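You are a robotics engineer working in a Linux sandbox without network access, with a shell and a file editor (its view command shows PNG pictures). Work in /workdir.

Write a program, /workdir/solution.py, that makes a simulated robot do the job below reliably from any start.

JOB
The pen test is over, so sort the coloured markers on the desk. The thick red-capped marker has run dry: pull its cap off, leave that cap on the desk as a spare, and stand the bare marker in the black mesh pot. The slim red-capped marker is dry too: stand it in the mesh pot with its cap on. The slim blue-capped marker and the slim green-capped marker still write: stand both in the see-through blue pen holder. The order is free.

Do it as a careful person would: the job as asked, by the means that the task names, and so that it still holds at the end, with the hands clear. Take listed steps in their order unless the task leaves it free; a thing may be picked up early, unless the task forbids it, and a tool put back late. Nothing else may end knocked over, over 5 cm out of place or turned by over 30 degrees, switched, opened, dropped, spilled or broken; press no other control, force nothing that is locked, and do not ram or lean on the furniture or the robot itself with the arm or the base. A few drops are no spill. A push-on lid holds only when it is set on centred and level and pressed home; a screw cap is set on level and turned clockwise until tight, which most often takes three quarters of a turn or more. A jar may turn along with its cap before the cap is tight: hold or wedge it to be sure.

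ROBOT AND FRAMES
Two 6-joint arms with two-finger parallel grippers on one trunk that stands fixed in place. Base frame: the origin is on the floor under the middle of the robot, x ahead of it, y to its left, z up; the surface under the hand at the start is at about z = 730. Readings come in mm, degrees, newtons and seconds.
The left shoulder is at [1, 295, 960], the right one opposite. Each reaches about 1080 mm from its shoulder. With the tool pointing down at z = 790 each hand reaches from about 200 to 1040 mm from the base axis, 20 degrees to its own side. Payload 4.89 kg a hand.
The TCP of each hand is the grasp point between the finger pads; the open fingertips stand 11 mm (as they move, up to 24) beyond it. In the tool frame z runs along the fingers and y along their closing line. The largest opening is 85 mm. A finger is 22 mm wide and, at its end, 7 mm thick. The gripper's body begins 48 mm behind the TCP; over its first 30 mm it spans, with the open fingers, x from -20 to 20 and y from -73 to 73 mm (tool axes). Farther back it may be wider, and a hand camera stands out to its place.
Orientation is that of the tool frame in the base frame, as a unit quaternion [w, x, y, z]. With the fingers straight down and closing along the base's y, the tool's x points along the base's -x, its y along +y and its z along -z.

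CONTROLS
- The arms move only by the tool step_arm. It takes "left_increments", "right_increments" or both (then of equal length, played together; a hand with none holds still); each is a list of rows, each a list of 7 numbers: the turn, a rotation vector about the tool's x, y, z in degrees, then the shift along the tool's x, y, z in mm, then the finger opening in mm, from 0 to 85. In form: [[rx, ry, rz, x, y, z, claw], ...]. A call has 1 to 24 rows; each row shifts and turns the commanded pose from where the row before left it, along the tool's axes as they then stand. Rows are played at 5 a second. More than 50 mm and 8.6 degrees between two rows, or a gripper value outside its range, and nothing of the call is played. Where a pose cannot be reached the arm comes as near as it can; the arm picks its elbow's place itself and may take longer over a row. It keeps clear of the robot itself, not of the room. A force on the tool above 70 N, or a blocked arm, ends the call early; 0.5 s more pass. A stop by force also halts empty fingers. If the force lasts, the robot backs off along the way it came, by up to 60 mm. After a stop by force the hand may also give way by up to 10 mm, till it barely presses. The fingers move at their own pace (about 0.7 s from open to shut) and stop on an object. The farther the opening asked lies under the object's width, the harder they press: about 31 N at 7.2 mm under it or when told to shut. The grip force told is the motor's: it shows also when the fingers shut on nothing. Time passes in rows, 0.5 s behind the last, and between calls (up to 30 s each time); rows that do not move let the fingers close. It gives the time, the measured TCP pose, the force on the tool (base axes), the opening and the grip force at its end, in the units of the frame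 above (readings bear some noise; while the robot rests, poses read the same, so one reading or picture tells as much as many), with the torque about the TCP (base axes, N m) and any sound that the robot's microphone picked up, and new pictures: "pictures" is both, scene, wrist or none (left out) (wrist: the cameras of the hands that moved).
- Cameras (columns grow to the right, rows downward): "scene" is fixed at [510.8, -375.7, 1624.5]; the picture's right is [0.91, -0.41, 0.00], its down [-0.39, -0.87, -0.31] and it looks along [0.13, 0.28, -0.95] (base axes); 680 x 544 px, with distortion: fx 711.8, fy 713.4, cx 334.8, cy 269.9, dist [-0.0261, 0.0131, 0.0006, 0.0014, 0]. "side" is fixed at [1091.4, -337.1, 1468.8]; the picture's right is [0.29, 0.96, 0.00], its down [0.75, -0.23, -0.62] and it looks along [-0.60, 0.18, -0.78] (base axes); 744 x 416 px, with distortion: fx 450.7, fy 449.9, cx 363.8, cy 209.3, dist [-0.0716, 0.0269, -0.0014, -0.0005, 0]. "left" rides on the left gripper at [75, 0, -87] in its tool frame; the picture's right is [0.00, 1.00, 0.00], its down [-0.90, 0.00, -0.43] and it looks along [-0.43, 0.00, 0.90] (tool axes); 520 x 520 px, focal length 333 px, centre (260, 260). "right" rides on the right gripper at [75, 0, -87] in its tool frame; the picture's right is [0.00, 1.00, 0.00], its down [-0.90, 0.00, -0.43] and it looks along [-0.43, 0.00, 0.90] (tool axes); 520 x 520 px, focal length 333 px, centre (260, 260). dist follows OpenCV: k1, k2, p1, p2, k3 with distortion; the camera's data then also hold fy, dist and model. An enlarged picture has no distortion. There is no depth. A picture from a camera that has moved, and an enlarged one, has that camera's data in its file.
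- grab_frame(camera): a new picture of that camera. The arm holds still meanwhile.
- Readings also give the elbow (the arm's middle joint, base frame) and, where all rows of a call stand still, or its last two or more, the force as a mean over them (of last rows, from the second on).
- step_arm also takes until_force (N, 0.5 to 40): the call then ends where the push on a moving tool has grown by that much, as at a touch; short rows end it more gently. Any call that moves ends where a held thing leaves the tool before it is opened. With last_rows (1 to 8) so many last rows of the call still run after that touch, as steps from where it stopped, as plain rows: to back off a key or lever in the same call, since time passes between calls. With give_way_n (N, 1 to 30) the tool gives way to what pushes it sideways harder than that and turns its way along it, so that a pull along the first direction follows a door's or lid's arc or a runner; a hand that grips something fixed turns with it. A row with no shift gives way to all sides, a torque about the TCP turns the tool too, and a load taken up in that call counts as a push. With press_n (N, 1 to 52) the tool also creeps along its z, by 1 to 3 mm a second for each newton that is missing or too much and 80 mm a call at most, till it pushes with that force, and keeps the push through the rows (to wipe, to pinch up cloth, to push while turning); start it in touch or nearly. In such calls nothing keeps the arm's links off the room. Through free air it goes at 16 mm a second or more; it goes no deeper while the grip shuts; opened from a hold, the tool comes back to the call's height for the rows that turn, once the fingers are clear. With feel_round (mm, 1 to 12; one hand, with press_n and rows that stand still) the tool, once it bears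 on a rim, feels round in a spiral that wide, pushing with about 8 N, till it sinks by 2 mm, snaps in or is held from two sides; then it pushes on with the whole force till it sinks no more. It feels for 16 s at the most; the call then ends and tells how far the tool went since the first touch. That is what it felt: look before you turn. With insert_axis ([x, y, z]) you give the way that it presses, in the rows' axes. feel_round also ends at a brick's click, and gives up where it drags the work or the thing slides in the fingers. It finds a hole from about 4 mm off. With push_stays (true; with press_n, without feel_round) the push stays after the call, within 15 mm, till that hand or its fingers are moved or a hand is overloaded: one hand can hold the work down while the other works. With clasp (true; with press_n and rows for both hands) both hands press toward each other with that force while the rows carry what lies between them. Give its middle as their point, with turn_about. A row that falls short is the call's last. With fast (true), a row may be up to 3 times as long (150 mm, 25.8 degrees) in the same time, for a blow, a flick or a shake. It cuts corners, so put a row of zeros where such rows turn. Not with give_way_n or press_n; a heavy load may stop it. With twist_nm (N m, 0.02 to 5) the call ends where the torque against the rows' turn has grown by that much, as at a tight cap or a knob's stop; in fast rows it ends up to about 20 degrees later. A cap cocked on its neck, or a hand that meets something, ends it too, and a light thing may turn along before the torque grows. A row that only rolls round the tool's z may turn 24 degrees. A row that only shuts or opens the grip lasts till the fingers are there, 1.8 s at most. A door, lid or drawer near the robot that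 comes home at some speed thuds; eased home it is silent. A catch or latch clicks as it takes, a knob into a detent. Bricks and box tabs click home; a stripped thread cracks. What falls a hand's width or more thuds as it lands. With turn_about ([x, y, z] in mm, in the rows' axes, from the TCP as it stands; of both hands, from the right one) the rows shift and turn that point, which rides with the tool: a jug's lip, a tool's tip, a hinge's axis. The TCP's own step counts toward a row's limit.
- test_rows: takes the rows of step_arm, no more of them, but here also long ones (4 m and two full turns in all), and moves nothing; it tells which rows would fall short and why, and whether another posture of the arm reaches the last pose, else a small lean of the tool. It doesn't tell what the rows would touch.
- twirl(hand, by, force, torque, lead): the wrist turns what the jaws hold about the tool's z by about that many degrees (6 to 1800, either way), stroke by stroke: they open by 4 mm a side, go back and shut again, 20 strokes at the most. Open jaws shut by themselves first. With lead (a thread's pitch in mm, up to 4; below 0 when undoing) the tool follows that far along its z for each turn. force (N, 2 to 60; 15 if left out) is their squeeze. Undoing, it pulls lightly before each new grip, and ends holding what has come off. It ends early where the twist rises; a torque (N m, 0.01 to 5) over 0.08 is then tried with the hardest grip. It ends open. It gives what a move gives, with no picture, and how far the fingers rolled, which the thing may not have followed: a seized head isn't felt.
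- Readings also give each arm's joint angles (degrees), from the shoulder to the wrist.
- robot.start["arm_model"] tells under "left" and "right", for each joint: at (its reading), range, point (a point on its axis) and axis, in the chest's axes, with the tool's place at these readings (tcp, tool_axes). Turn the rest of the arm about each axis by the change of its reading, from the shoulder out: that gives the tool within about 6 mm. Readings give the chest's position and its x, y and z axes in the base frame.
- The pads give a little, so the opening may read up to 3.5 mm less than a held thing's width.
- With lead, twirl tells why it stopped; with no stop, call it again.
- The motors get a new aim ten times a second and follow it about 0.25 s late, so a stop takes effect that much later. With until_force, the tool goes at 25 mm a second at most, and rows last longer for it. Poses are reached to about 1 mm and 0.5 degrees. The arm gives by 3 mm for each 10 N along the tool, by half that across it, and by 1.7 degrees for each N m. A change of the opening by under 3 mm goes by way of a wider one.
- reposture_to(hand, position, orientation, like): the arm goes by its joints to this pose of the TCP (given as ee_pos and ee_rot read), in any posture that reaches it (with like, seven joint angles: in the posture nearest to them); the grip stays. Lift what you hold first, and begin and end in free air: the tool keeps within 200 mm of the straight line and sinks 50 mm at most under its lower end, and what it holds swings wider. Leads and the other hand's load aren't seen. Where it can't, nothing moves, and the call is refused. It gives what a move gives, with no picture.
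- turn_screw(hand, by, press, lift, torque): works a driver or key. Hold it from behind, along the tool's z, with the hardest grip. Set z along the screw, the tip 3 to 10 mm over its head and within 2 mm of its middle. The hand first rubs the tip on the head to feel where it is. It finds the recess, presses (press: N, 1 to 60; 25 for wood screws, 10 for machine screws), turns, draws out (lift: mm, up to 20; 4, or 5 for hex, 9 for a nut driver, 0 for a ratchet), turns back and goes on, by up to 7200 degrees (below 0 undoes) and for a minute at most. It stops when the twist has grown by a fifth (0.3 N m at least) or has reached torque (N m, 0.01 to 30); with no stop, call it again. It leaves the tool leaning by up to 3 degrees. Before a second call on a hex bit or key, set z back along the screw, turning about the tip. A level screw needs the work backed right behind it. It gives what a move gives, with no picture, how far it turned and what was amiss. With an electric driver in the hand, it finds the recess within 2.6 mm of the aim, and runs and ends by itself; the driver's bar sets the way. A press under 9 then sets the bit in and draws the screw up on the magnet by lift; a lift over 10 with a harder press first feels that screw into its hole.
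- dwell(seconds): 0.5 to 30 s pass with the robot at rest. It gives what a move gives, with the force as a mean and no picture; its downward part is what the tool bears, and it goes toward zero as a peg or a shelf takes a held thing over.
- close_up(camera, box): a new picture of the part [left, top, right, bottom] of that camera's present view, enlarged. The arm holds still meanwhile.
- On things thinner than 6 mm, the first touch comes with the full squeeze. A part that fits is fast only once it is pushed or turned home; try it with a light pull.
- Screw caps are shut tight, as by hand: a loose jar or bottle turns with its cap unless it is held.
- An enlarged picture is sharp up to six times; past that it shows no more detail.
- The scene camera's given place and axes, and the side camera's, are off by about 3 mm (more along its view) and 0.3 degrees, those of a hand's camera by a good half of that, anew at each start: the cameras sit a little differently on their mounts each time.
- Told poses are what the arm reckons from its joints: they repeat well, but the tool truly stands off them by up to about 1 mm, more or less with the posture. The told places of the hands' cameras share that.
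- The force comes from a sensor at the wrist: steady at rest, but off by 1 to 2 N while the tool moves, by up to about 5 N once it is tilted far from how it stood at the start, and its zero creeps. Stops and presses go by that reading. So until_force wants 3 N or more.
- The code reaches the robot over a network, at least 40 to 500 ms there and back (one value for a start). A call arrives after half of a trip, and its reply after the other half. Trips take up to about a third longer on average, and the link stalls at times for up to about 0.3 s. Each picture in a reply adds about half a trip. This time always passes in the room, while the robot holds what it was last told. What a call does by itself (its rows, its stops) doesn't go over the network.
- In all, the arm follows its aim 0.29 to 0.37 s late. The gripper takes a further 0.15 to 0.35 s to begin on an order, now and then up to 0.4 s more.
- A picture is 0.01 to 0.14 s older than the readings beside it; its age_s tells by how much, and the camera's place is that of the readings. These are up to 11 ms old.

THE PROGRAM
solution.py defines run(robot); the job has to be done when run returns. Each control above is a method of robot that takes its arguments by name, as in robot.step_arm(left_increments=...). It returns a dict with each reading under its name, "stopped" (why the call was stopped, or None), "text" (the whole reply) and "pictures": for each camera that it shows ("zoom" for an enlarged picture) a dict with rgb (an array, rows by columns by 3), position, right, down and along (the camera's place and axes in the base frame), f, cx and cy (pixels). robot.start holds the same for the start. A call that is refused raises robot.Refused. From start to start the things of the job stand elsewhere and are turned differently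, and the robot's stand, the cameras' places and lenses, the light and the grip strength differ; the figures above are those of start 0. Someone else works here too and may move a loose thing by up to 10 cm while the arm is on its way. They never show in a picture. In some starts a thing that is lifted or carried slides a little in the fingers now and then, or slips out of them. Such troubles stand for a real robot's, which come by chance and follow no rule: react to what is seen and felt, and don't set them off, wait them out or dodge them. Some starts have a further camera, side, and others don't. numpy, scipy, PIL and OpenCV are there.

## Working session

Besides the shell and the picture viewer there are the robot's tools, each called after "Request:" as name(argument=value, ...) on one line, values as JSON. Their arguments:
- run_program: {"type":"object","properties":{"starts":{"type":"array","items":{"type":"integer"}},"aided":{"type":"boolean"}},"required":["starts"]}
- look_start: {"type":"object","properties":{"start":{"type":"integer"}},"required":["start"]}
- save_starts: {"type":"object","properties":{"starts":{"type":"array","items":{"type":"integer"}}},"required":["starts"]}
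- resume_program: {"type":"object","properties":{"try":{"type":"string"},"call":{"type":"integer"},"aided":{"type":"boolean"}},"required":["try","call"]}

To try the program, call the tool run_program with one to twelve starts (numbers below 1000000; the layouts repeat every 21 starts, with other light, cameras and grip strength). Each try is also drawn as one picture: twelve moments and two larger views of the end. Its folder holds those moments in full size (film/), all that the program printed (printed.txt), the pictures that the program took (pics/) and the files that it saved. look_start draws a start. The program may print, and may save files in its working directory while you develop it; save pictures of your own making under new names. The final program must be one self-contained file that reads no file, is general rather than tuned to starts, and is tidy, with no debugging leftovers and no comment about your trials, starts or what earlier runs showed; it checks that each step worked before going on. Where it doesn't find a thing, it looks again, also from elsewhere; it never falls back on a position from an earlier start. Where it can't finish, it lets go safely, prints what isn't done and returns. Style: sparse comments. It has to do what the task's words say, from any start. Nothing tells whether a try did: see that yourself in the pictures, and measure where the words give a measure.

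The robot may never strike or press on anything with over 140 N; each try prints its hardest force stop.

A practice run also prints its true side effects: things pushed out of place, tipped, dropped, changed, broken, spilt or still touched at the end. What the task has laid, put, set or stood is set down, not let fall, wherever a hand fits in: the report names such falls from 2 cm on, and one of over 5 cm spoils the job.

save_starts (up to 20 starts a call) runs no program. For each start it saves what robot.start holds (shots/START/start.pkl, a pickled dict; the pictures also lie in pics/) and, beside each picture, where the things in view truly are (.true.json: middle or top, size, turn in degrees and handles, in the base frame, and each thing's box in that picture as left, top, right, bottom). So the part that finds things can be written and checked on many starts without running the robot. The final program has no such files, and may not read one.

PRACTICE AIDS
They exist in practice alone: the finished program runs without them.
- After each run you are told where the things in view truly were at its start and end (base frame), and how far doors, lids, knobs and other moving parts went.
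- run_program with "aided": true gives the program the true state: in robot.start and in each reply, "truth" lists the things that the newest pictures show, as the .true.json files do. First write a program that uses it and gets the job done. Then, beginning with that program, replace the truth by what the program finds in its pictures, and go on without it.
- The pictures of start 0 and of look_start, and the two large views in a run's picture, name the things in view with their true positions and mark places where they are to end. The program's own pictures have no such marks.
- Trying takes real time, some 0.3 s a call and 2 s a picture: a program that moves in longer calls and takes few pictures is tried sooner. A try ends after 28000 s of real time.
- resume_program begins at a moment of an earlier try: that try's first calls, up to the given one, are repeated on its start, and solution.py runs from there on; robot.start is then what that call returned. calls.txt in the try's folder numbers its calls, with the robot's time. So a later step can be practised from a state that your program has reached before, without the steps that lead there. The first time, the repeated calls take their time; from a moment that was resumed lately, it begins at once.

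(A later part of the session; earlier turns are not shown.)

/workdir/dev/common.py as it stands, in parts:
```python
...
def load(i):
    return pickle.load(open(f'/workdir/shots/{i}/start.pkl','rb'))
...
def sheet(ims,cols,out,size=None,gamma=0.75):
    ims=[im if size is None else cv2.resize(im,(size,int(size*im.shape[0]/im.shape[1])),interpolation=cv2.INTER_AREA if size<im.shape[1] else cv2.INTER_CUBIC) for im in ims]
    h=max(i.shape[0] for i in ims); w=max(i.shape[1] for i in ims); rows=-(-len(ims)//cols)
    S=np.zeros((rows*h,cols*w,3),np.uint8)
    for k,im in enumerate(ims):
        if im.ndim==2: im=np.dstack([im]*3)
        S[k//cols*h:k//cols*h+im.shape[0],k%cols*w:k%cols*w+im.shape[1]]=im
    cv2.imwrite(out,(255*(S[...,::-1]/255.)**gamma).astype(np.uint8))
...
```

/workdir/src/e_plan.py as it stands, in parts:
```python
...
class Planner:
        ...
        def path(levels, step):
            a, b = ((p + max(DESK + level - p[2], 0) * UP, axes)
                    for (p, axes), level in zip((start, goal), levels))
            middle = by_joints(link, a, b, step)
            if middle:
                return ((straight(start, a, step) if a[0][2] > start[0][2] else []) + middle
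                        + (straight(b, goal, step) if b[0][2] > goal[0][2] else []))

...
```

```bash
cd /workdir && cat src/f_job.py dev/debug.py dev/build.sh
```

```text
class Job:
    """The steps of the job, each checked before the next."""

    FAR = {"right": (770, -290), "left": (740, 50)}
    PARK = {"right": (510, -330), "left": (510, 240)}
    SEARCH = (("right", (640, -130)), ("right", (900, -420)), ("left", (900, 100)),
              ("left", (500, 20)), ("right", (930, -130)), ("left", (700, 330)))

    def __init__(self, robot):
        self.robot = robot
        self.hands, self.world = Hands(robot), World()
        self.planner = Planner(self.hands, self.world)
        self.uncapped = False
        self.stood = set()

    def travel(self, hand, goal, opening=None, skip=None):
        hands = self.hands
        widest = max(hands.gap(hand), opening or 0)
        path = self.planner.route(hand, goal, widest, skip)
        if opening is not None:
            hands.opening[hand] = float(opening)
        hands.play({hand: path})

    def look_at(self, hand, target, distance, near=None):
        pose = self.planner.look_pose(hand, target, distance, near)
        if pose is None:
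            raise Trouble(f"the {hand} hand finds no place to look from")
        self.travel(hand, pose, None if self.hands.load[hand] else 85)
        return self.hands.look(hand)

    def park(self, hand):
        goal = at_height(self.PARK[hand], DESK + 320), frame(-UP, [-1, 0, 0])
        if norm(self.hands.pose(hand)[0] - goal[0]) > 10:
            self.travel(hand, goal, 85)

    def fixed_views(self):
        return [self.hands.look(camera) for camera in self.hands.fixed_cameras]

    def to_do(self):
        first = "bare" if self.uncapped else "thick"
        return [name for name in (first, "red", "green", "blue") if name not in self.stood]

    def survey(self):
        """Looks over the whole desk, and from further places while something is missing."""
        views = []
        for hand in OTHER:
            self.park(OTHER[hand])
            views.append(self.look_at(hand, at_height(self.FAR[hand], DESK), 400))
            self.park(hand)
        views += [self.hands.look(hand) for hand in OTHER] + self.fixed_views()
        for hand, target in self.SEARCH:
            if self.interpret(views):
                break
            try:
                views.append(self.look_at(hand, at_height(target, DESK), 330))
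            except Trouble:
                pass
            self.park(hand)
        else:
            self.interpret(views)
        self.world.map_clutter(views)

    def interpret(self, views):
        """Renews the world from these views; True if nothing is missing."""
        world = self.world
        world.outline_desk(views)
        cups = {name: world.locate_cup(views, name) for name in RIM}
        world.cups = {name: cup for name, cup in cups.items() if cup}
        names = ["red", "green", "blue"]
        world.locate_rods(views, names + ["bare", "cap"] if self.uncapped else ["thick"] + names)
        self.stood, world.standing = set(), {}
        for name in names + ["bare"] * self.uncapped:
            if name not in world.lying and cups[KINDS[name].home]:
                self.see_standing(views, name)
        return all(cups.values()) and all(name in world.lying for name in self.to_do())

    def see_standing(self, views, name):
        score, rod = find_standing(views, name, self.world.cups[KINDS[name].home])
        if score > 0.4:
            self.world.standing[name] = rod
            self.stood.add(name)
        return score > 0.4

    def check_cup(self, view, name):
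        """Refines a container's place from a near view; False if it is not there."""
        known = self.world.cups[name]
        score, cup = find_cup(view, name, known)[0]
        rim = view.sample(view.r, known.centre + ring(40, 16))
        if np.isfinite(rim).mean() < 0.75:
            return True
        if score > 0.3 and (cup.error < 1.3 * known.error or not same_place(cup, known)):
            self.world.cups[name] = cup
        return score > 0.3 or cup.error > 3.5

    def check_rod(self, view, name):
        known = self.world.lying[name]
        guess = np.r_[place_of(known)[:2], bearing(known.axis)]
        starts = guess + grid([-5, 0, 5], [-5, 0, 5], [0])
        score, rod = fit_lying(view, name, starts)[0]
        rival = {"red": "thick", "thick": "red"}.get(name)
        if score < 0.3 or (rival and fit_lying(view, rival, starts)[0][0] > score + 0.1):
            self.world.doubted.append(known)
            raise Trouble(f"the {KINDS[name].title} is not where it was seen")
        self.world.lying[name] = rod

    def grasp(self, name, grip):
        """Comes down on a lying marker, looking twice on the way, and grips it."""
        hands, world, hand = self.hands, self.world, grip.hand
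        position, axes = grip_pose(world.lying[name], grip)
        self.travel(hand, (position + HOVER * UP, axes), grip.opening)
        for height in (35, 8):
            view = hands.look(hand)
            self.check_rod(view, name)
            for cup in list(world.cups) if height > 10 else ():
                if not self.check_cup(view, cup):
                    raise Trouble(f"the {cup} is not where it was seen")
            if not np.isfinite(self.planner.grip_worth(world.lying[name], [grip])[0]):
                raise Trouble(f"no room to grip the {KINDS[name].title}")
            position, axes = grip_pose(world.lying[name], grip)
            hands.line(hand, at_height(position, hands.pose(hand)[0][2]), axes)
            if hands.line(hand, position + height * UP, axes, step=12, touch=8):
                raise Trouble("the hand met something on its way down")
        hands.line(hand, position - 8 * UP, axes, step=2.5, touch=4)
        if hands.pose(hand)[0][2] > position[2] + 5:
            raise Trouble("the fingers met something beside the marker")
        hands.shift(hand, 1.3 * UP)
        hands.fingers(hand, 0)
        if abs(hands.gap(hand) - 2 * KINDS[name].radius) > 4.5:
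            hands.fingers(hand, grip.opening)
            raise Trouble(f"the fingers missed the {KINDS[name].title}")
        held = in_tool(world.lying[name], *grip_pose(world.lying[name], grip))
        hands.load[hand] = held

    def pick(self, name, grip):
        self.park(OTHER[grip.hand])
        self.grasp(name, grip)
        del self.world.lying[name]
        self.hands.shift(grip.hand, 30 * UP, step=10)

    def set_down(self, hand, depth):
        """Lowers the load till it touches the desk, and lets go."""
        hands = self.hands
        load = hands.load[hand]
        hands.shift(hand, -depth * UP, step=2.5, touch=4)
        hands.shift(hand, UP)
        rod = in_base(load, *hands.pose(hand))
        hands.fingers(hand, 2 * KINDS[load.name].radius + RELEASE)
        self.world.lying[load.name] = Rod(load.name, at_height(rod.butt, DESK + KINDS[load.name].radius),
                                          unit(rod.axis * (1, 1, 0)), 4.0)

    def rise(self, hand):
        height = self.hands.pose(hand)[0][2]
        self.hands.shift(hand, max(DESK + HOVER + 20 - height, 45) * UP, step=20)

    def lay(self, hand, pose):
        self.travel(hand, (pose[0] + 30 * UP, pose[1]))
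        self.hands.shift(hand, -18 * UP, step=5, touch=4)
        self.set_down(hand, 22)
        self.rise(hand)

    def shift(self, grip, spot):
        """Moves a hemmed-in marker to a free spot."""
        self.pick(spot.name, grip)
        self.lay(grip.hand, grip_pose(spot, grip))

    def uncap(self, first, second):
        """Holds the barrel just off the desk with one hand and pulls the cap off with the other."""
        hands, world, tip = self.hands, self.world, KINDS["thick"].tip
        self.park(second.hand)
        self.grasp("thick", first)
        self.grasp("thick", second)
        axis = world.lying["thick"].axis
        hands.play({hand: [(hands.pose(hand)[0] + 4 * UP, hands.pose(hand)[1])] for hand in OTHER})
        position, axes = hands.pose(second.hand)
        hands.play({second.hand: [(position + d * axis, axes)
                                  for d in (*range(2, 16, 2), *np.linspace(18, PULL, 6))]})
        self.uncapped = True
        del world.lying["thick"]
        held = hands.load[second.hand]
        hands.load[second.hand] = Rod("cap", held.butt + tip * held.axis, held.axis)
        hands.load[first.hand] = hands.load[first.hand]._replace(name="bare")
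        for grip in (second, first):
            self.set_down(grip.hand, 12)
            self.rise(grip.hand)
            if grip is second:
                self.park(grip.hand)

    def aim(self, hand):
        """Looks at the container and at the held marker; gives the pose to stand it in."""
        hands, world = self.hands, self.world
        home = KINDS[hands.load[hand].name].home
        for _ in range(4):
            _, pose = self.planner.stand_pose(hand, hands.load[hand])
            view = self.look_at(hand, world.cups[home].centre, 260, pose)
            score, load = find_held(view, hands.load[hand], *hands.pose(hand))
            if score > 0.25:
                hands.load[hand] = load
            score, cup = find_cup(view, home, world.cups[home])[0]
            views = [view] + self.fixed_views()
            there = score > 0.3
            world.cups[home] = cup if there else world.locate_cup(views, home) or world.cups[home]
            for name in self.stood:
                if KINDS[name].home == home:
                    self.see_standing(views, name)
            if there:
                value, pose = self.planner.stand_pose(hand, hands.load[hand])
                if not np.isfinite(value):
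                    raise Trouble(f"this grip does not reach into the {home}")
                return pose
        raise Trouble(f"the {home} is not where it was seen")

    def stand(self, name, grip):
        """Picks a marker up by its top end and stands it in its container."""
        hands, hand, home = self.hands, grip.hand, KINDS[name].home
        self.pick(name, grip)
        for _ in range(3):
            position, axes = self.aim(hand)
            butt = in_base(hands.load[hand], position, axes).butt
            above = position + (RIM[home] + 18 - butt[2]) * UP
            self.travel(hand, (above, axes))
            hands.line(hand, above, axes)
            hands.look(hand)
            hands.line(hand, position, axes, step=5, touch=4)
            hands.look(hand)
            if hands.pose(hand)[0][2] - position[2] < 22:
                break
            hands.line(hand, at_height(hands.pose(hand)[0], above[2]), step=15)
        else:
            raise Trouble(f"the {KINDS[name].title} does not go into the {home}")
        self.world.standing[name] = in_base(hands.load[hand], *hands.pose(hand))
        hands.fingers(hand, 2 * KINDS[name].radius + RELEASE)
        hands.shift(hand, 70 * UP, step=10)
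        views = [self.look_at(hand, self.world.cups[home].centre, 280, hands.pose(hand))]
        if not self.see_standing(views + self.fixed_views(), name):
            raise Trouble(f"the {KINDS[name].title} is not seen in the {home}")

    def choose(self):
        """The next step: the first marker that has a good one, else the least bad."""
        self.planner.stand_values = {}
        plans = [Plan(-np.inf, None, ())]
        for hand in OTHER:
            self.park(hand)
        for name in self.to_do():
            rod, home = self.world.lying.get(name), KINDS[name].home
            if rod is None or (home and home not in self.world.cups):
                continue
            plan = self.planner.next_step(rod)
            if plan.value < -9:
                shift = self.planner.shifting(rod)
                plan = shift if shift.value > plan.value + 3 else plan
            if plan.value > -22:
                return plan
            plans.append(plan)
        return max(plans, key=lambda plan: plan.value)

    def let_go(self):
        """Frees both hands: a lone load is laid on a free spot."""
        hands = self.hands
        shared = all(hands.load.values()) or "thick" in self.world.lying
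        for hand, load in hands.load.items():
            if load and load.name in ("thick", "cap") and shared:
                self.set_down(hand, 12)
            elif load:
                self.rise(hand)
                self.lay(hand, self.planner.lay_pose(hand, load))
        for hand in OTHER:
            if hands.pose(hand)[0][2] < DESK + HOVER + 60:
                hands.fingers(hand, np.clip(hands.gap(hand), 24, 34))
                self.rise(hand)

    def work(self):
        fresh, sure = False, False
        for _ in range(40):
            try:
                if not sure:
                    self.let_go()
                    self.survey()
                    fresh = sure = True
                plan = self.choose()
                if plan.action:
                    fresh = False
                    getattr(self, plan.action)(*plan.arguments)
                elif fresh:
                    break
                else:
                    sure = False
            except (Trouble, self.robot.Refused) as trouble:
                print("Looking again:", trouble)
                sure = False
        for name in self.to_do():
            print("Not done:", KINDS[name].title)


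def run(robot):
    Job(robot).work()

# ---- development only
import pickle, time, functools, traceback
np.set_printoptions(precision=1, suppress=True, linewidth=200)
_T0=time.process_time(); _J={}
def _log(*a):
    j=_J.get('j'); print('[%5.1f c%d]'%(j.hands.reading.get('clock',0) if j else 0,time.process_time()-_T0),*a,flush=True)
def _f(x):
    if isinstance(x,Rod): return '%s(b%s a%s e%.1f)'%(x.name,np.round(x.butt,1),'%.1f/%.1f'%(bearing(x.axis),np.degrees(np.arcsin(np.clip(x.axis[2],-1,1)))),x.error)
    if isinstance(x,Cup): return 'cup(%s t%.1f e%.1f)'%(x.centre[:2],x.turn,x.error)
    if isinstance(x,Grip): return 'G(%s s%d sl%d sd%d r%d o%d)'%x
    if isinstance(x,(tuple,list)): return '('+' '.join(_f(y) for y in x)+')'
    if isinstance(x,(float,np.floating)): return '%.2f'%x
    if isinstance(x,np.ndarray): return str(x[:,2].round(2).tolist() if x.shape==(3,3) else x)
    if isinstance(x,View): return 'V%d'%x.n
    return str(x)
def _wrap(owner,name,when=lambda a,r:True,show=lambda a,r:_f(r)):
    f=owner[name] if isinstance(owner,dict) else getattr(owner,name)
    def g(*a,**k):
        r=f(*a,**k)
        if when(a,r): _log(name,show(a,r))
        return r
    if isinstance(owner,dict): owner[name]=g
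    else: setattr(owner,name,g)
_N=[0]
_VI=View.__init__
def _vi(self,picture,on_hand,balls,gain=None):
    _VI(self,picture,on_hand,balls,gain); _N[0]+=1; self.n=_N[0]; j=_J.get('j')
    if j and SAVE:
        h=j.hands; pic=dict(picture); pic['rgb']=cv2.imencode('.png',pic['rgb'])[1]
        pickle.dump(dict(pic=pic,on_hand=on_hand,balls=balls.astype(np.float32),gain=gain,clock=h.reading.get('clock'),where=[fr.name for fr in traceback.extract_stack()][-8:],
          poses={k:h.pose(k) for k in h.links},load={k:v and tuple(v) for k,v in h.load.items()},cups={k:tuple(v) for k,v in j.world.cups.items()},lying={k:tuple(v) for k,v in j.world.lying.items()},
          truth=_J.get('truth')),open('v%03d.pkl'%self.n,'wb'))
View.__init__=_vi
SAVE=True
_wrap(Job,'choose')
_wrap(Job,'survey',show=lambda a,r:' '.join(_f(v) for v in [*a[0].world.cups.values(),*a[0].world.lying.values()])+' wall %.0f stood %s lastV %d'%(a[0].world.wall,a[0].stood,_N[0]))
_wrap(globals(),'fit_lying',when=lambda a,r:len(a[2])==9,show=lambda a,r:_f(a[0])+_f(r[0]))
_wrap(globals(),'find_cup',when=lambda a,r:len(a)==3,show=lambda a,r:_f(a[0])+a[1]+_f(r[0]))
_wrap(globals(),'find_held',show=lambda a,r:_f(a[0])+_f(r)+' was '+_f(a[1]))
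_wrap(globals(),'find_standing',show=lambda a,r:_f(a[0])+_f(r))
_wrap(Job,'aim')
_wrap(Job,'grasp',show=lambda a,r:'gap %.1f dz %.1f'%(a[0].hands.gap(a[2].hand),a[0].hands.pose(a[2].hand)[0][2]-grip_pose(a[0].world.lying[a[1]],a[2])[0][2]))
_wrap(Hands,'play',when=lambda a,r:(a[0].reading['stopped'] and 'as much as was asked' not in a[0].reading['stopped']) or a[0].reading.get('heard'),show=lambda a,r:'%s heard=%s'%(a[0].reading['stopped'],a[0].reading.get('heard')))
class _Proxy:
    def __init__(s,r): s._r=r
    def __getattr__(s,n):
        v=getattr(s._r,n)
        if n not in('grab_frame','close_up','step_arm'): return v
        def g(**k):
            r=v(**k)
            if n!='step_arm': _J['truth']=r.get('truth')
            else: _J['last']=r
            return r
        return g
_TI=Trouble.__init__
def _ti(self,*a):
    Exception.__init__(self,*a); l=_J.get('last',{}); _log('TROUBLE',*a,'|',l.get('stopped'),'|',l.get('heard'),l.get('left_ee_pos'),l.get('right_ee_pos'),l.get('left_finger_gap'),l.get('right_finger_gap'),[fr.name for fr in traceback.extract_stack() if fr.name!='g'][-6:-1])
Trouble.__init__=_ti
def run(robot):
    j=_J['j']=Job(_Proxy(robot)); j.work(); _log('END')
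cd /workdir; cat src/a_geom.py src/b_see.py src/c_world.py src/d_hands.py src/e_plan.py src/f_job.py > dev/clean.py
if [ "$1" = clean ]; then cp dev/clean.py solution.py; else cat dev/clean.py dev/debug.py > solution.py; fi
python3 -m py_compile solution.py
```

```bash
cd /workdir && cat runs/005_start0/printed.txt | cut -c1-330; ls runs/005_start0 | head -30; cat dev/common.py
```

```text
[ 11.6 c3] survey cup([ 680.3 -103.5] t0.0 e2.6) cup([ 851.1 -184.6] t37.5 e2.8) thick(b[609.6 -21.4 738.5] a-0.7/0.0 e2.6) red(b[ 630.5 -201.2  736.5] a0.0/0.0 e3.4) green(b[ 542.9 -213.6  736.5] a-1.0/0.0 e2.7) blue(b[ 613.2 -377.8  736.5] a-0.5/0.0 e2.7) wall -576 stood set() lastV 6
[ 11.6 c5] choose (-1.35 shift (G(left s50 sl120 sd-1 r0 o33) thick(b[484.6 -79.5 738.5] a59.3/0.0 e0.0)))
[ 22.0 c5] fit_lying V7(0.56 thick(b[611.5 -21.4 738.5] a-0.8/0.0 e2.1))
[ 22.0 c5] fit_lying V7(0.47 red(b[614.  -19.4 736.5] a-2.5/0.0 e2.1))
[ 22.0 c5] find_cup V7pot(0.75 cup([ 682.5 -102. ] t0.0 e1.9))
[ 22.0 c5] find_cup V7holder(0.01 cup([ 839.5 -171.6] t51.6 e3.6))
[ 27.6 c5] fit_lying V8(0.78 thick(b[611.3 -22.  738.5] a-0.9/0.0 e1.8))
[ 27.6 c5] fit_lying V8(0.42 red(b[613.3 -21.  736.5] a-0.7/0.0 e1.8))
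[ 34.6 c5] grasp gap 16.5 dz -0.2
[ 51.8 c5] choose (0.00 uncap (G(right s40 sl132 sd1 r0 o33) G(left s111 sl60 sd1 r0 o33)))
[ 54.5 c5] fit_lying V9(0.72 thick(b[484.6 -80.8 738.5] a59.8/0.0 e3.3))
[ 54.5 c5] fit_lying V9(0.44 red(b[490.7 -76.2 736.5] a60.8/0.0 e3.4))
[ 54.5 c5] find_cup V9pot(0.30 cup([ 678.1 -102.2] t0.0 e7.1))
[ 54.5 c5] find_cup V9holder(0.00 cup([ 839.1 -196.6] t0.0 e17.2))
[ 60.2 c5] fit_lying V10(0.39 thick(b[486.6 -79.8 738.5] a60.0/0.0 e6.2))
[ 60.2 c5] fit_lying V10(0.28 red(b[490.9 -67.5 736.5] a59.4/0.0 e6.5))
[ 67.0 c5] grasp gap 16.5 dz -0.3
[ 69.5 c5] fit_lying V11(0.89 thick(b[486.9 -82.6 738.5] a61.3/0.0 e2.0))
[ 69.5 c5] fit_lying V11(0.45 red(b[483.  -79.2 736.5] a59.5/0.0 e2.1))
[ 69.5 c5] find_cup V11pot(0.04 cup([672.4 -92.4] t0.0 e2.7))
[ 69.5 c5] find_cup V11holder(0.00 cup([ 839.1 -196.6] t0.0 e6.4))
[ 75.1 c6] fit_lying V12(0.79 thick(b[484.5 -81.  738.5] a59.8/0.0 e1.7))
[ 75.1 c6] fit_lying V12(0.39 red(b[483.2 -78.8 736.5] a59.6/0.0 e1.7))
[ 82.0 c6] grasp gap 18.0 dz -0.1
[ 86.2 c6] play None heard=pop
[103.9 c9] choose (-0.69 stand (bare G(left s83 sl52 sd1 r0 o33)))
[109.5 c9] fit_lying V13(0.92 bare(b[485.  -81.4 738.5] a59.8/0.0 e2.1))
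[109.5 c9] find_cup V13pot(0.08 cup([669.9 -93.7] t0.0 e2.7))
[109.5 c9] find_cup V13holder(0.00 cup([ 839.1 -196.6] t0.0 e6.4))
[115.1 c9] fit_lying V14(0.73 bare(b[485.4 -80.6 738.5] a59.9/0.0 e1.7))
[122.2 c9] grasp gap 16.5 dz -0.2
[126.7 c9] find_held V15(0.28 bare(b[64.6  0.  80.2] a-180.0/-41.7 e0.0)) was bare(b[66.   0.  73.8] a-180.0/-38.0 e0.0)
[126.7 c9] find_cup V15pot(0.74 cup([ 680.5 -102.5] t0.0 e2.2))
[126.7 c10] aim ([ 674.6 -102.5  835.6] [0.75, 0.0, -0.67])
[142.4 c10] find_standing (V20 V21 V22)(0.93 bare(b[ 713.  -100.8  734. ] a-175.2/77.7 e0.0))
[145.8 c15] choose (-4.89 shift (G(right s80 sl75 sd1 r0 o29) red(b[ 542.  -290.   736.5] a0.0/0.0 e0.0)))
[152.5 c15] fit_lying V23(0.87 red(b[ 633.7 -197.7  736.5] a-1.2/0.0 e2.2))
[152.5 c15] fit_lying V23(0.35 thick(b[ 630.6 -194.6  738.5] a-1.8/0.0 e2.2))
[152.5 c15] find_cup V23pot(0.92 cup([ 684.4 -103.5] t0.0 e2.1))
[152.5 c15] find_cup V23holder(0.08 cup([ 837.  -175.5] t60.6 e2.9))
[158.1 c15] fit_lying V24(0.89 red(b[ 633.2 -198.8  736.5] a-0.8/0.0 e1.9))
[158.1 c15] fit_lying V24(0.30 thick(b[ 629.7 -200.1  738.5] a-1.3/0.0 e1.9))
[164.9 c15] grasp gap 14.0 dz -0.2
[177.6 c19] choose (-2.10 stand (red G(right s112 sl60 sd1 r0 o29)))
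[183.0 c19] fit_lying V25(0.86 red(b[ 543.3 -287.2  736.5] a-1.1/0.0 e2.1))
[183.0 c19] fit_lying V25(0.37 thick(b[ 540.9 -290.7  738.5] a-0.2/0.0 e2.0))
[183.0 c19] find_cup V25pot(0.00 cup([ 672.4 -115.5] t0.0 e2.9))
[183.0 c19] find_cup V25holder(0.00 cup([ 839.1 -196.6] t0.0 e3.5))
[188.6 c19] fit_lying V26(0.94 red(b[ 543.5 -287.9  736.5] a-1.0/0.0 e1.7))
[188.6 c19] fit_lying V26(0.35 thick(b[ 540.9 -291.6  738.5] a0.1/0.0 e1.7))
[195.4 c19] grasp gap 14.5 dz -0.2
[200.0 c19] find_held V27(0.57 red(b[96.7 -0.  80.9] a-180.0/-30.6 e0.0)) was red(b[97.1 -0.  79.6] a-180.0/-30.0 e0.0)
[200.0 c19] find_cup V27pot(0.79 cup([ 684.6 -102.7] t0.0 e2.2))
[200.0 c20] find_standing (V27 V28 V29)(0.91 bare(b[694.6 -93.5 734. ] a-121.9/85.5 e0.0))
[200.0 c20] aim ([ 647.3 -115.1  858.4] [0.86, 0.0, -0.51])
[217.1 c21] find_standing (V32 V33 V34)(0.94 red(b[ 671.3 -114.4  734. ] a164.4/86.0 e0.0))
[220.0 c21] choose (-1.37 stand (green G(right s116 sl60 sd1 r0 o29)))
[222.3 c21] fit_lying V35(0.78 green(b[ 542.9 -215.9  736.5] a-1.0/0.0 e2.1))
[222.3 c21] find_cup V35pot(0.49 cup([ 684.8 -104. ] t0.0 e2.2))
[222.3 c21] find_cup V35holder(0.00 cup([ 839.1 -196.6] t0.0 e3.1))
[227.9 c21] fit_lying V36(0.87 green(b[ 543.9 -216.2  736.5] a-1.1/0.0 e1.7))
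[235.0 c21] grasp gap 15.2 dz -0.2
[238.8 c21] find_held V37(0.46 green(b[99.6 -0.  87.8] a180.0/-32.7 e0.0)) was green(b[100.6  -0.   81.6] a180.0/-30.0 e0.0)
[238.8 c21] find_cup V37holder(0.79 cup([ 850.2 -184.3] t37.5 e2.2))
[238.8 c22] aim ([ 857.6 -197.6  869.3] [0.73, 0.42, -0.54])
[238.8 c22] TROUBLE no clear way for the right hand | None | None [509.7, 239.4, 1050.1] [843.3, -98.0, 997.8] 85.2 15.2 ['run', 'work', 'stand', 'travel', 'route']
Looking again: no clear way for the right hand
[265.6 c25] find_standing (V40 V41 V42 V43 V44 V45)(0.90 red(b[ 667. -105.  734.] a-90.4/84.6 e0.0))
[265.6 c25] find_standing (V40 V41 V42 V43 V44 V45)(0.74 bare(b[696.  -95.4 734. ] a-141.7/84.6 e0.0))
[265.6 c26] survey cup([ 681.  -103.9] t0.0 e2.6) cup([ 851.3 -184.3] t37.4 e2.8) green(b[ 432.2 -142.   736.5] a29.6/0.0 e3.5) blue(b[ 613.3 -377.8  736.5] a-0.4/0.0 e2.7) cap(b[577.1  80.4 738.5] a-122.3/-0.0 e3.2) wall -576 stood {'red', 'bare'} lastV 45
[265.6 c26] choose (-1.29 stand (green G(right s116 sl60 sd1 r0 o29)))
[272.3 c26] fit_lying V46(0.72 green(b[ 432.4 -144.4  736.5] a29.8/0.0 e2.0))
[272.3 c26] find_cup V46pot(0.00 cup([ 690.2 -113. ] t0.0 e2.7))
[272.3 c26] find_cup V46holder(0.00 cup([ 839.3 -196.3] t0.0 e5.7))
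[277.9 c27] fit_lying V47(0.71 green(b[ 432.2 -145.1  736.5] a29.8/0.0 e1.7))
[284.8 c27] grasp gap 15.2 dz -0.2
[289.2 c27] find_held V48(0.44 green(b[98.5  0.  85.7] a-180.0/-32.1 e0.0)) was green(b[100.6   0.   81.6] a-180.0/-30.0 e0.0)
[289.2 c27] find_cup V48holder(0.76 cup([ 850.1 -184.2] t37.4 e2.2))
[289.2 c27] aim ([ 854.7 -187.5  871. ] [0.85, 0.0, -0.53])
[289.2 c27] TROUBLE no clear way for the right hand | None | None [509.9, 240.3, 1049.0] [844.5, -100.1, 998.1] 85.2 15.2 ['run', 'work', 'stand', 'travel', 'route']
Looking again: no clear way for the right hand
[315.2 c31] find_standing (V51 V52 V53 V54 V55 V56)(0.90 red(b[ 666.2 -105.1  734. ] a-87.4/84.7 e0.0))
[315.2 c31] find_standing (V51 V52 V53 V54 V55 V56)(0.74 bare(b[695.7 -94.6 734. ] a-132.0/84.3 e0.0))
[315.2 c31] survey cup([ 683.5 -101.8] t0.0 e4.2) cup([ 851.2 -184.7] t37.4 e2.8) green(b[ 580.2 -289.1  736.5] a27.6/0.0 e2.6) blue(b[ 613.1 -377.5  736.5] a-0.6/0.0 e2.7) cap(b[577.2  80.4 738.5] a-120.9/-0.0 e3.2) wall -576 stood {'red', 'bare'} lastV 56
[315.2 c31] choose (-1.29 stand (green G(right s116 sl60 sd1 r0 o29)))
[321.4 c32] fit_lying V57(0.64 green(b[ 580.4 -291.6  736.5] a28.4/0.0 e2.1))
[321.4 c32] find_cup V57pot(0.25 cup([682.7 -99.9] t0.0 e2.4))
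[321.4 c32] find_cup V57holder(0.00 cup([ 839.2 -196.7] t0.0 e2.8))
[327.1 c32] fit_lying V58(0.70 green(b[ 580.4 -291.4  736.5] a28.1/0.0 e1.7))
[333.9 c32] grasp gap 15.2 dz -0.2
[337.9 c32] find_held V59(0.58 green(b[99.7 -0.  83.6] a180.0/-31.0 e0.0)) was green(b[100.6  -0.   81.6] a180.0/-30.0 e0.0)
[337.9 c32] find_cup V59holder(1.00 cup([ 851.5 -184.7] t37.1 e2.2))
[337.9 c32] aim ([ 856.6 -193.4  870.6] [0.83, 0.22, -0.52])
[337.9 c32] TROUBLE no clear way for the right hand | None | None [510.0, 240.3, 1048.6] [888.1, -264.9, 996.2] 85.2 15.2 ['run', 'work', 'stand', 'travel', 'route']
Looking again: no clear way for the right hand
[366.1 c36] find_standing (V62 V63 V64 V65 V66 V67)(0.90 red(b[ 667.4 -104.2  734. ] a-100.0/84.0 e0.0))
[366.1 c36] find_standing (V62 V63 V64 V65 V66 V67)(0.73 bare(b[695.7 -96.8 734. ] a-147.4/85.0 e0.0))
[366.1 c36] survey cup([ 680.7 -104.2] t0.0 e2.6) cup([ 851.4 -184.6] t37.3 e2.8) green(b[ 699.4 -502.   736.5] a29.7/0.0 e3.0) blue(b[ 612.9 -377.7  736.5] a-0.7/0.0 e2.7) cap(b[577.7  80.2 738.5] a-122.7/-0.0 e3.2) wall -576 stood {'red', 'bare'} lastV 67
[366.1 c36] choose (-1.29 stand (green G(right s116 sl60 sd1 r0 o29)))
[372.6 c36] fit_lying V68(0.65 green(b[ 699.3 -503.3  736.5] a29.5/0.0 e2.1))
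[372.6 c36] find_cup V68pot(0.00 cup([ 668.7 -116.2] t0.0 e5.9))
[372.6 c36] find_cup V68holder(0.00 cup([ 839.4 -196.6] t0.0 e4.2))
[378.2 c37] fit_lying V69(0.71 green(b[ 699.7 -502.9  736.5] a29.2/0.0 e1.7))
[385.3 c37] grasp gap 15.2 dz -0.3
[390.0 c37] find_held V70(0.45 green(b[98.5 -0.  86.9] a-180.0/-32.6 e0.0)) was green(b[100.6  -0.   81.6] a-180.0/-30.0 e0.0)
[390.0 c37] find_cup V70holder(0.75 cup([ 850.2 -184.4] t37.5 e2.2))
[390.0 c37] aim ([ 857.6 -197.7  867.8] [0.73, 0.42, -0.54])
[390.0 c37] TROUBLE no clear way for the right hand | None | None [510.4, 239.5, 1049.5] [845.0, -98.5, 997.6] 85.2 15.2 ['run', 'work', 'stand', 'travel', 'route']
Looking again: no clear way for the right hand
[417.1 c41] find_standing (V73 V74 V75 V76 V77 V78)(0.90 red(b[ 668.  -105.7  734. ] a-107.5/85.2 e0.0))
[417.1 c41] find_standing (V73 V74 V75 V76 V77 V78)(0.74 bare(b[696.3 -91.2 734. ] a-123.8/82.4 e0.0))
[417.1 c42] survey cup([ 681.3 -104. ] t0.0 e2.6) cup([ 851.4 -184.5] t37.4 e2.8) green(b[ 550.1 -321.5  736.5] a29.6/0.0 e3.2) blue(b[ 613.3 -377.6  736.5] a-0.6/0.0 e2.7) cap(b[577.   80.3 738.5] a-121.5/-0.0 e3.2) wall -576 stood {'red', 'bare'} lastV 78
[417.1 c42] choose (-1.02 stand (green G(right s116 sl45 sd1 r0 o29)))
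[424.1 c42] fit_lying V79(0.70 green(b[ 550.3 -322.2  736.5] a29.1/0.0 e2.1))
[424.1 c42] find_cup V79pot(0.00 cup([ 673.9 -114.8] t0.0 e2.4))
[424.1 c42] find_cup V79holder(0.00 cup([ 839.4 -196.5] t0.0 e2.9))
[429.7 c42] fit_lying V80(0.69 green(b[ 550.7 -322.8  736.5] a29.6/0.0 e1.7))
[436.7 c42] grasp gap 15.2 dz 0.2
[440.7 c42] find_held V81(0.41 green(b[ 77.8   0.  109.2] a180.0/-46.6 e0.0)) was green(b[ 80.6   0.  107.3] a180.0/-45.0 e0.0)
[440.7 c43] find_cup V81holder(0.76 cup([ 850.4 -184.4] t37.6 e2.2))
[440.7 c43] aim ([ 859.1 -197.   870.8] [0.6, 0.34, -0.73])
[456.4 c43] find_standing (V86 V87 V88)(1.00 green(b[ 870.4 -190.9  734. ] a-90.0/89.9 e0.0))
[460.2 c43] choose (-2.08 stand (blue G(right s112 sl60 sd1 r0 o29)))
[462.8 c44] fit_lying V89(0.90 blue(b[ 612.5 -378.4  736.5] a-1.0/0.0 e2.1))
[462.8 c44] find_cup V89pot(0.00 cup([ 669.3 -116. ] t0.0 e4.2))
[462.8 c44] find_cup V89holder(0.00 cup([ 838.4 -196.4] t0.0 e3.5))
[468.3 c44] fit_lying V90(0.83 blue(b[ 613.5 -379.3  736.5] a-0.8/0.0 e1.7))
[475.4 c44] grasp gap 15.2 dz -0.2
[479.8 c44] find_held V91(0.27 blue(b[ 77.9   0.  105.5] a180.0/-45.7 e0.0)) was blue(b[97.1  0.  79.6] a180.0/-30.0 e0.0)
[479.8 c44] find_cup V91holder(0.77 cup([ 850.2 -184.6] t37.5 e2.2))
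[479.8 c44] find_standing (V91 V92 V93)(1.00 green(b[ 875.2 -189.6  734. ] a0.0/90.0 e0.0))
[479.8 c44] aim ([ 848.8 -142.5  871.9] [0.18, -0.67, -0.72])
[496.9 c45] find_standing (V96 V97 V98)(0.93 blue(b[ 847.9 -156.9  734. ] a85.7/87.6 e0.0))
[500.2 c45] choose (-inf None ())
[511.1 c48] find_standing (V99 V100 V101 V102 V103 V104)(0.91 red(b[ 667.  -104.8  734. ] a-94.7/84.5 e0.0))
[511.1 c48] find_standing (V99 V100 V101 V102 V103 V104)(1.00 green(b[ 874.6 -205.4  734. ] a0.0/90.0 e0.0))
[511.1 c49] find_standing (V99 V100 V101 V102 V103 V104)(0.20 blue(b[ 860.7 -178.7  734. ] a93.7/84.0 e0.0))
[511.1 c49] find_standing (V99 V100 V101 V102 V103 V104)(0.74 bare(b[694.2 -97.1 734. ] a-137.8/85.7 e0.0))
[519.2 c52] find_standing (V99 V100 V101 V102 V103 V104 V105)(0.89 red(b[ 672.2 -110.8  734. ] a-145.2/85.3 e0.0))
[519.2 c52] find_standing (V99 V100 V101 V102 V103 V104 V105)(1.00 green(b[ 874.6 -205.4  734. ] a0.0/90.0 e0.0))
[519.2 c53] find_standing (V99 V100 V101 V102 V103 V104 V105)(0.17 blue(b[ 859.4 -168.7  734. ] a81.3/89.5 e0.0))
[519.2 c53] find_standing (V99 V100 V101 V102 V103 V104 V105)(0.73 bare(b[696.6 -95.2 734. ] a-141.8/84.4 e0.0))
[528.5 c56] find_standing (V99 V100 V101 V102 V103 V104 V105 V106)(0.89 red(b[ 672.2 -110.8  734. ] a-145.2/85.3 e0.0))
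[528.5 c57] find_standing (V99 V100 V101 V102 V103 V104 V105 V106)(1.00 green(b[ 874.6 -205.4  734. ] a0.0/90.0 e0.0))
[528.5 c57] find_standing (V99 V100 V101 V102 V103 V104 V105 V106)(0.17 blue(b[ 859.4 -168.7  734. ] a81.3/89.5 e0.0))
[528.5 c57] find_standing (V99 V100 V101 V102 V103 V104 V105 V106)(0.73 bare(b[696.6 -95.2 734. ] a-141.8/84.4 e0.0))
[538.3 c61] find_standing (V99 V100 V101 V102 V103 V104 V105 V106 V107)(0.89 red(b[ 672.2 -110.8  734. ] a-145.2/85.3 e0.0))
[538.3 c61] find_standing (V99 V100 V101 V102 V103 V104 V105 V106 V107)(1.00 green(b[ 874.6 -205.4  734. ] a0.0/90.0 e0.0))
[538.3 c61] find_standing (V99 V100 V101 V102 V103 V104 V105 V106 V107)(0.17 blue(b[ 859.4 -168.7  734. ] a81.3/89.5 e0.0))
[538.3 c61] find_standing (V99 V100 V101 V102 V103 V104 V105 V106 V107)(0.71 bare(b[696.6 -95.2 734. ] a-141.8/84.4 e0.0))
[546.5 c66] find_standing (V99 V100 V101 V102 V103 V104 V105 V106 V107 V108)(0.84 red(b[675.4 -75.9 734. ] a-103.8/69.2 e0.0))
[546.5 c66] find_standing (V99 V100 V101 V102 V103 V104 V105 V106 V107 V108)(0.95 green(b[ 876.1 -204.4  734. ] a29.2/89.9 e0.0))
[546.5 c66] find_standing (V99 V100 V101 V102 V103 V104 V105 V106 V107 V108)(0.17 blue(b[ 859.4 -168.7  734. ] a81.3/89.5 e0.0))
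[546.5 c66] find_standing (V99 V100 V101 V102 V103 V104 V105 V106 V107 V108)(0.69 bare(b[696.6 -93.5 734. ] a-134.4/83.7 e0.0))
[557.3 c70] find_standing (V99 V100 V101 V102 V103 V104 V105 V106 V107 V108 V109)(0.76 red(b[675.4 -76.6 734. ] a-104.1/69.6 e0.0))
[557.3 c71] find_standing (V99 V100 V101 V102 V103 V104 V105 V106 V107 V108 V109)(1.00 green(b[ 874.6 -205.4  734. ] a0.0/90.0 e0.0))
[557.3 c71] find_standing (V99 V100 V101 V102 V103 V104 V105 V106 V107 V108 V109)(0.14 blue(b[ 859.4 -168.7  734. ] a81.3/89.5 e0.0))
[557.3 c71] find_standing (V99 V100 V101 V102 V103 V104 V105 V106 V107 V108 V109)(0.65 bare(b[696.6 -92.8 734. ] a-129.4/83.0 e0.0))
[566.2 c75] find_standing (V99 V100 V101 V102 V103 V104 V105 V106 V107 V108 V109 V110)(0.69 red(b[675.4 -76.6 734. ] a-104.1/69.6 e0.0))
[566.2 c76] find_standing (V99 V100 V101 V102 V103 V104 V105 V106 V107 V108 V109 V110)(0.93 green(b[ 876.1 -205.4  734. ] a76.6/89.8 e0.0))
[566.2 c76] find_standing (V99 V100 V101 V102 V103 V104 V105 V106 V107 V108 V109 V110)(0.14 blue(b[ 859.4 -168.7  734. ] a81.3/89.5 e0.0))
[566.2 c76] find_standing (V99 V100 V101 V102 V103 V104 V105 V106 V107 V108 V109 V110)(0.60 bare(b[696.6 -92.8 734. ] a-129.4/83.0 e0.0))
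[566.2 c76] survey cup([ 683.9 -102.6] t0.0 e2.2) cup([ 854.6 -200.4] t34.1 e2.7) cap(b[575.9  79.3 738.5] a-117.9/-0.0 e2.5) wall -579 stood {'red', 'bare', 'green'} lastV 110
[566.2 c76] choose (-inf None ())
Not done: slim blue marker
[566.2 c76] END
calls.txt
film
film.png
pics
printed.txt
solution.py
v001.pkl
v002.pkl
v003.pkl
v004.pkl
v005.pkl
v006.pkl
v007.pkl
v008.pkl
v009.pkl
v010.pkl
v011.pkl
v012.pkl
v013.pkl
v014.pkl
v015.pkl
v016.pkl
v017.pkl
v018.pkl
v019.pkl
v020.pkl
v021.pkl
v022.pkl
v023.pkl
v024.pkl
import json,pickle,glob,os,numpy as np,cv2
def load(i):
    return pickle.load(open(f'/workdir/shots/{i}/start.pkl','rb'))
def truth(i):
    out=[]
    for f in sorted(glob.glob(f'/workdir/shots/{i}/pics/*.true.json')):
        for t in json.load(open(f))['things']:
            p=t.get('centre',t.get('top'))
            if not any(o['name']==t['name'] and o.get('centre',o.get('top'))==p for o in out): out.append(t)
    return out
def sheet(ims,cols,out,size=None,gamma=0.75):
    ims=[im if size is None else cv2.resize(im,(size,int(size*im.shape[0]/im.shape[1])),interpolation=cv2.INTER_AREA if size<im.shape[1] else cv2.INTER_CUBIC) for im in ims]
    h=max(i.shape[0] for i in ims); w=max(i.shape[1] for i in ims); rows=-(-len(ims)//cols)
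    S=np.zeros((rows*h,cols*w,3),np.uint8)
    for k,im in enumerate(ims):
        if im.ndim==2: im=np.dstack([im]*3)
        S[k//cols*h:k//cols*h+im.shape[0],k%cols*w:k%cols*w+im.shape[1]]=im
    cv2.imwrite(out,(255*(S[...,::-1]/255.)**gamma).astype(np.uint8))
def pk(run,n): return pickle.load(open(f'/workdir/runs/{run}/{n}.pkl','rb'))
def proj(p,X):
    d=np.array(X,float)-p['position']; v=np.stack([d@p['right'],d@p['down'],d@p['along']],-1); return np.stack([p['cx']+p['f']*v[...,0]/v[...,2],p['cy']+p['f']*v[...,1]/v[...,2]],-1)
```

View /workdir/runs/005_start0/film.png

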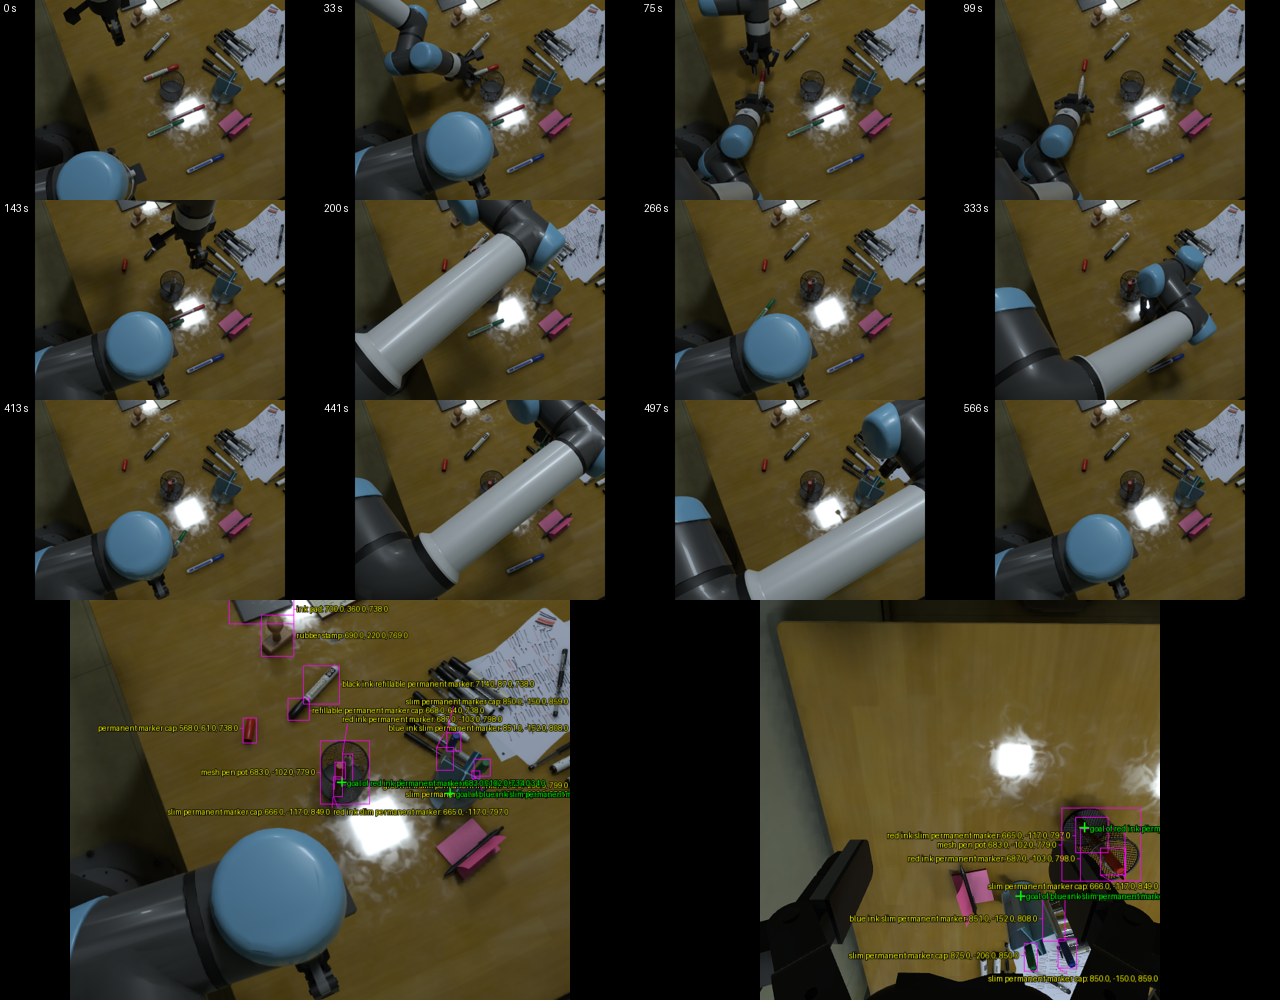

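```bash
cd /workdir && cat > dev/show.py <<'EOF'
import sys,pickle,cv2,numpy as np
sys.path.insert(0,'/workdir/dev')
from common import sheet
import glob
def vload(run,n):
    d=pickle.load(open(glob.glob(f'/workdir/runs/{run}*')[0]+'/v%03d.pkl'%n,'rb')); d['pic']['rgb']=cv2.imdecode(d['pic']['rgb'],1); return d
if __name__=='__main__':
    run=sys.argv[1]; ns=[int(x) for x in sys.argv[2].split(',')]; cols=int(sys.argv[3]) if len(sys.argv)>3 else 3
    size=int(sys.argv[4]) if len(sys.argv)>4 else 520
    ims=[]
    for n in ns:
        d=vload(run,n); im=d['pic']['rgb'].copy(); cv2.putText(im,str(n),(5,20),0,0.7,(255,255,0),2); ims.append(im)
    sheet(ims,cols,'/workdir/dev/out.png',size,0.65)
EOF
python3 dev/show.py 005 81,84,85,91,94,95,96,99,109
```

```text
(no output)
```

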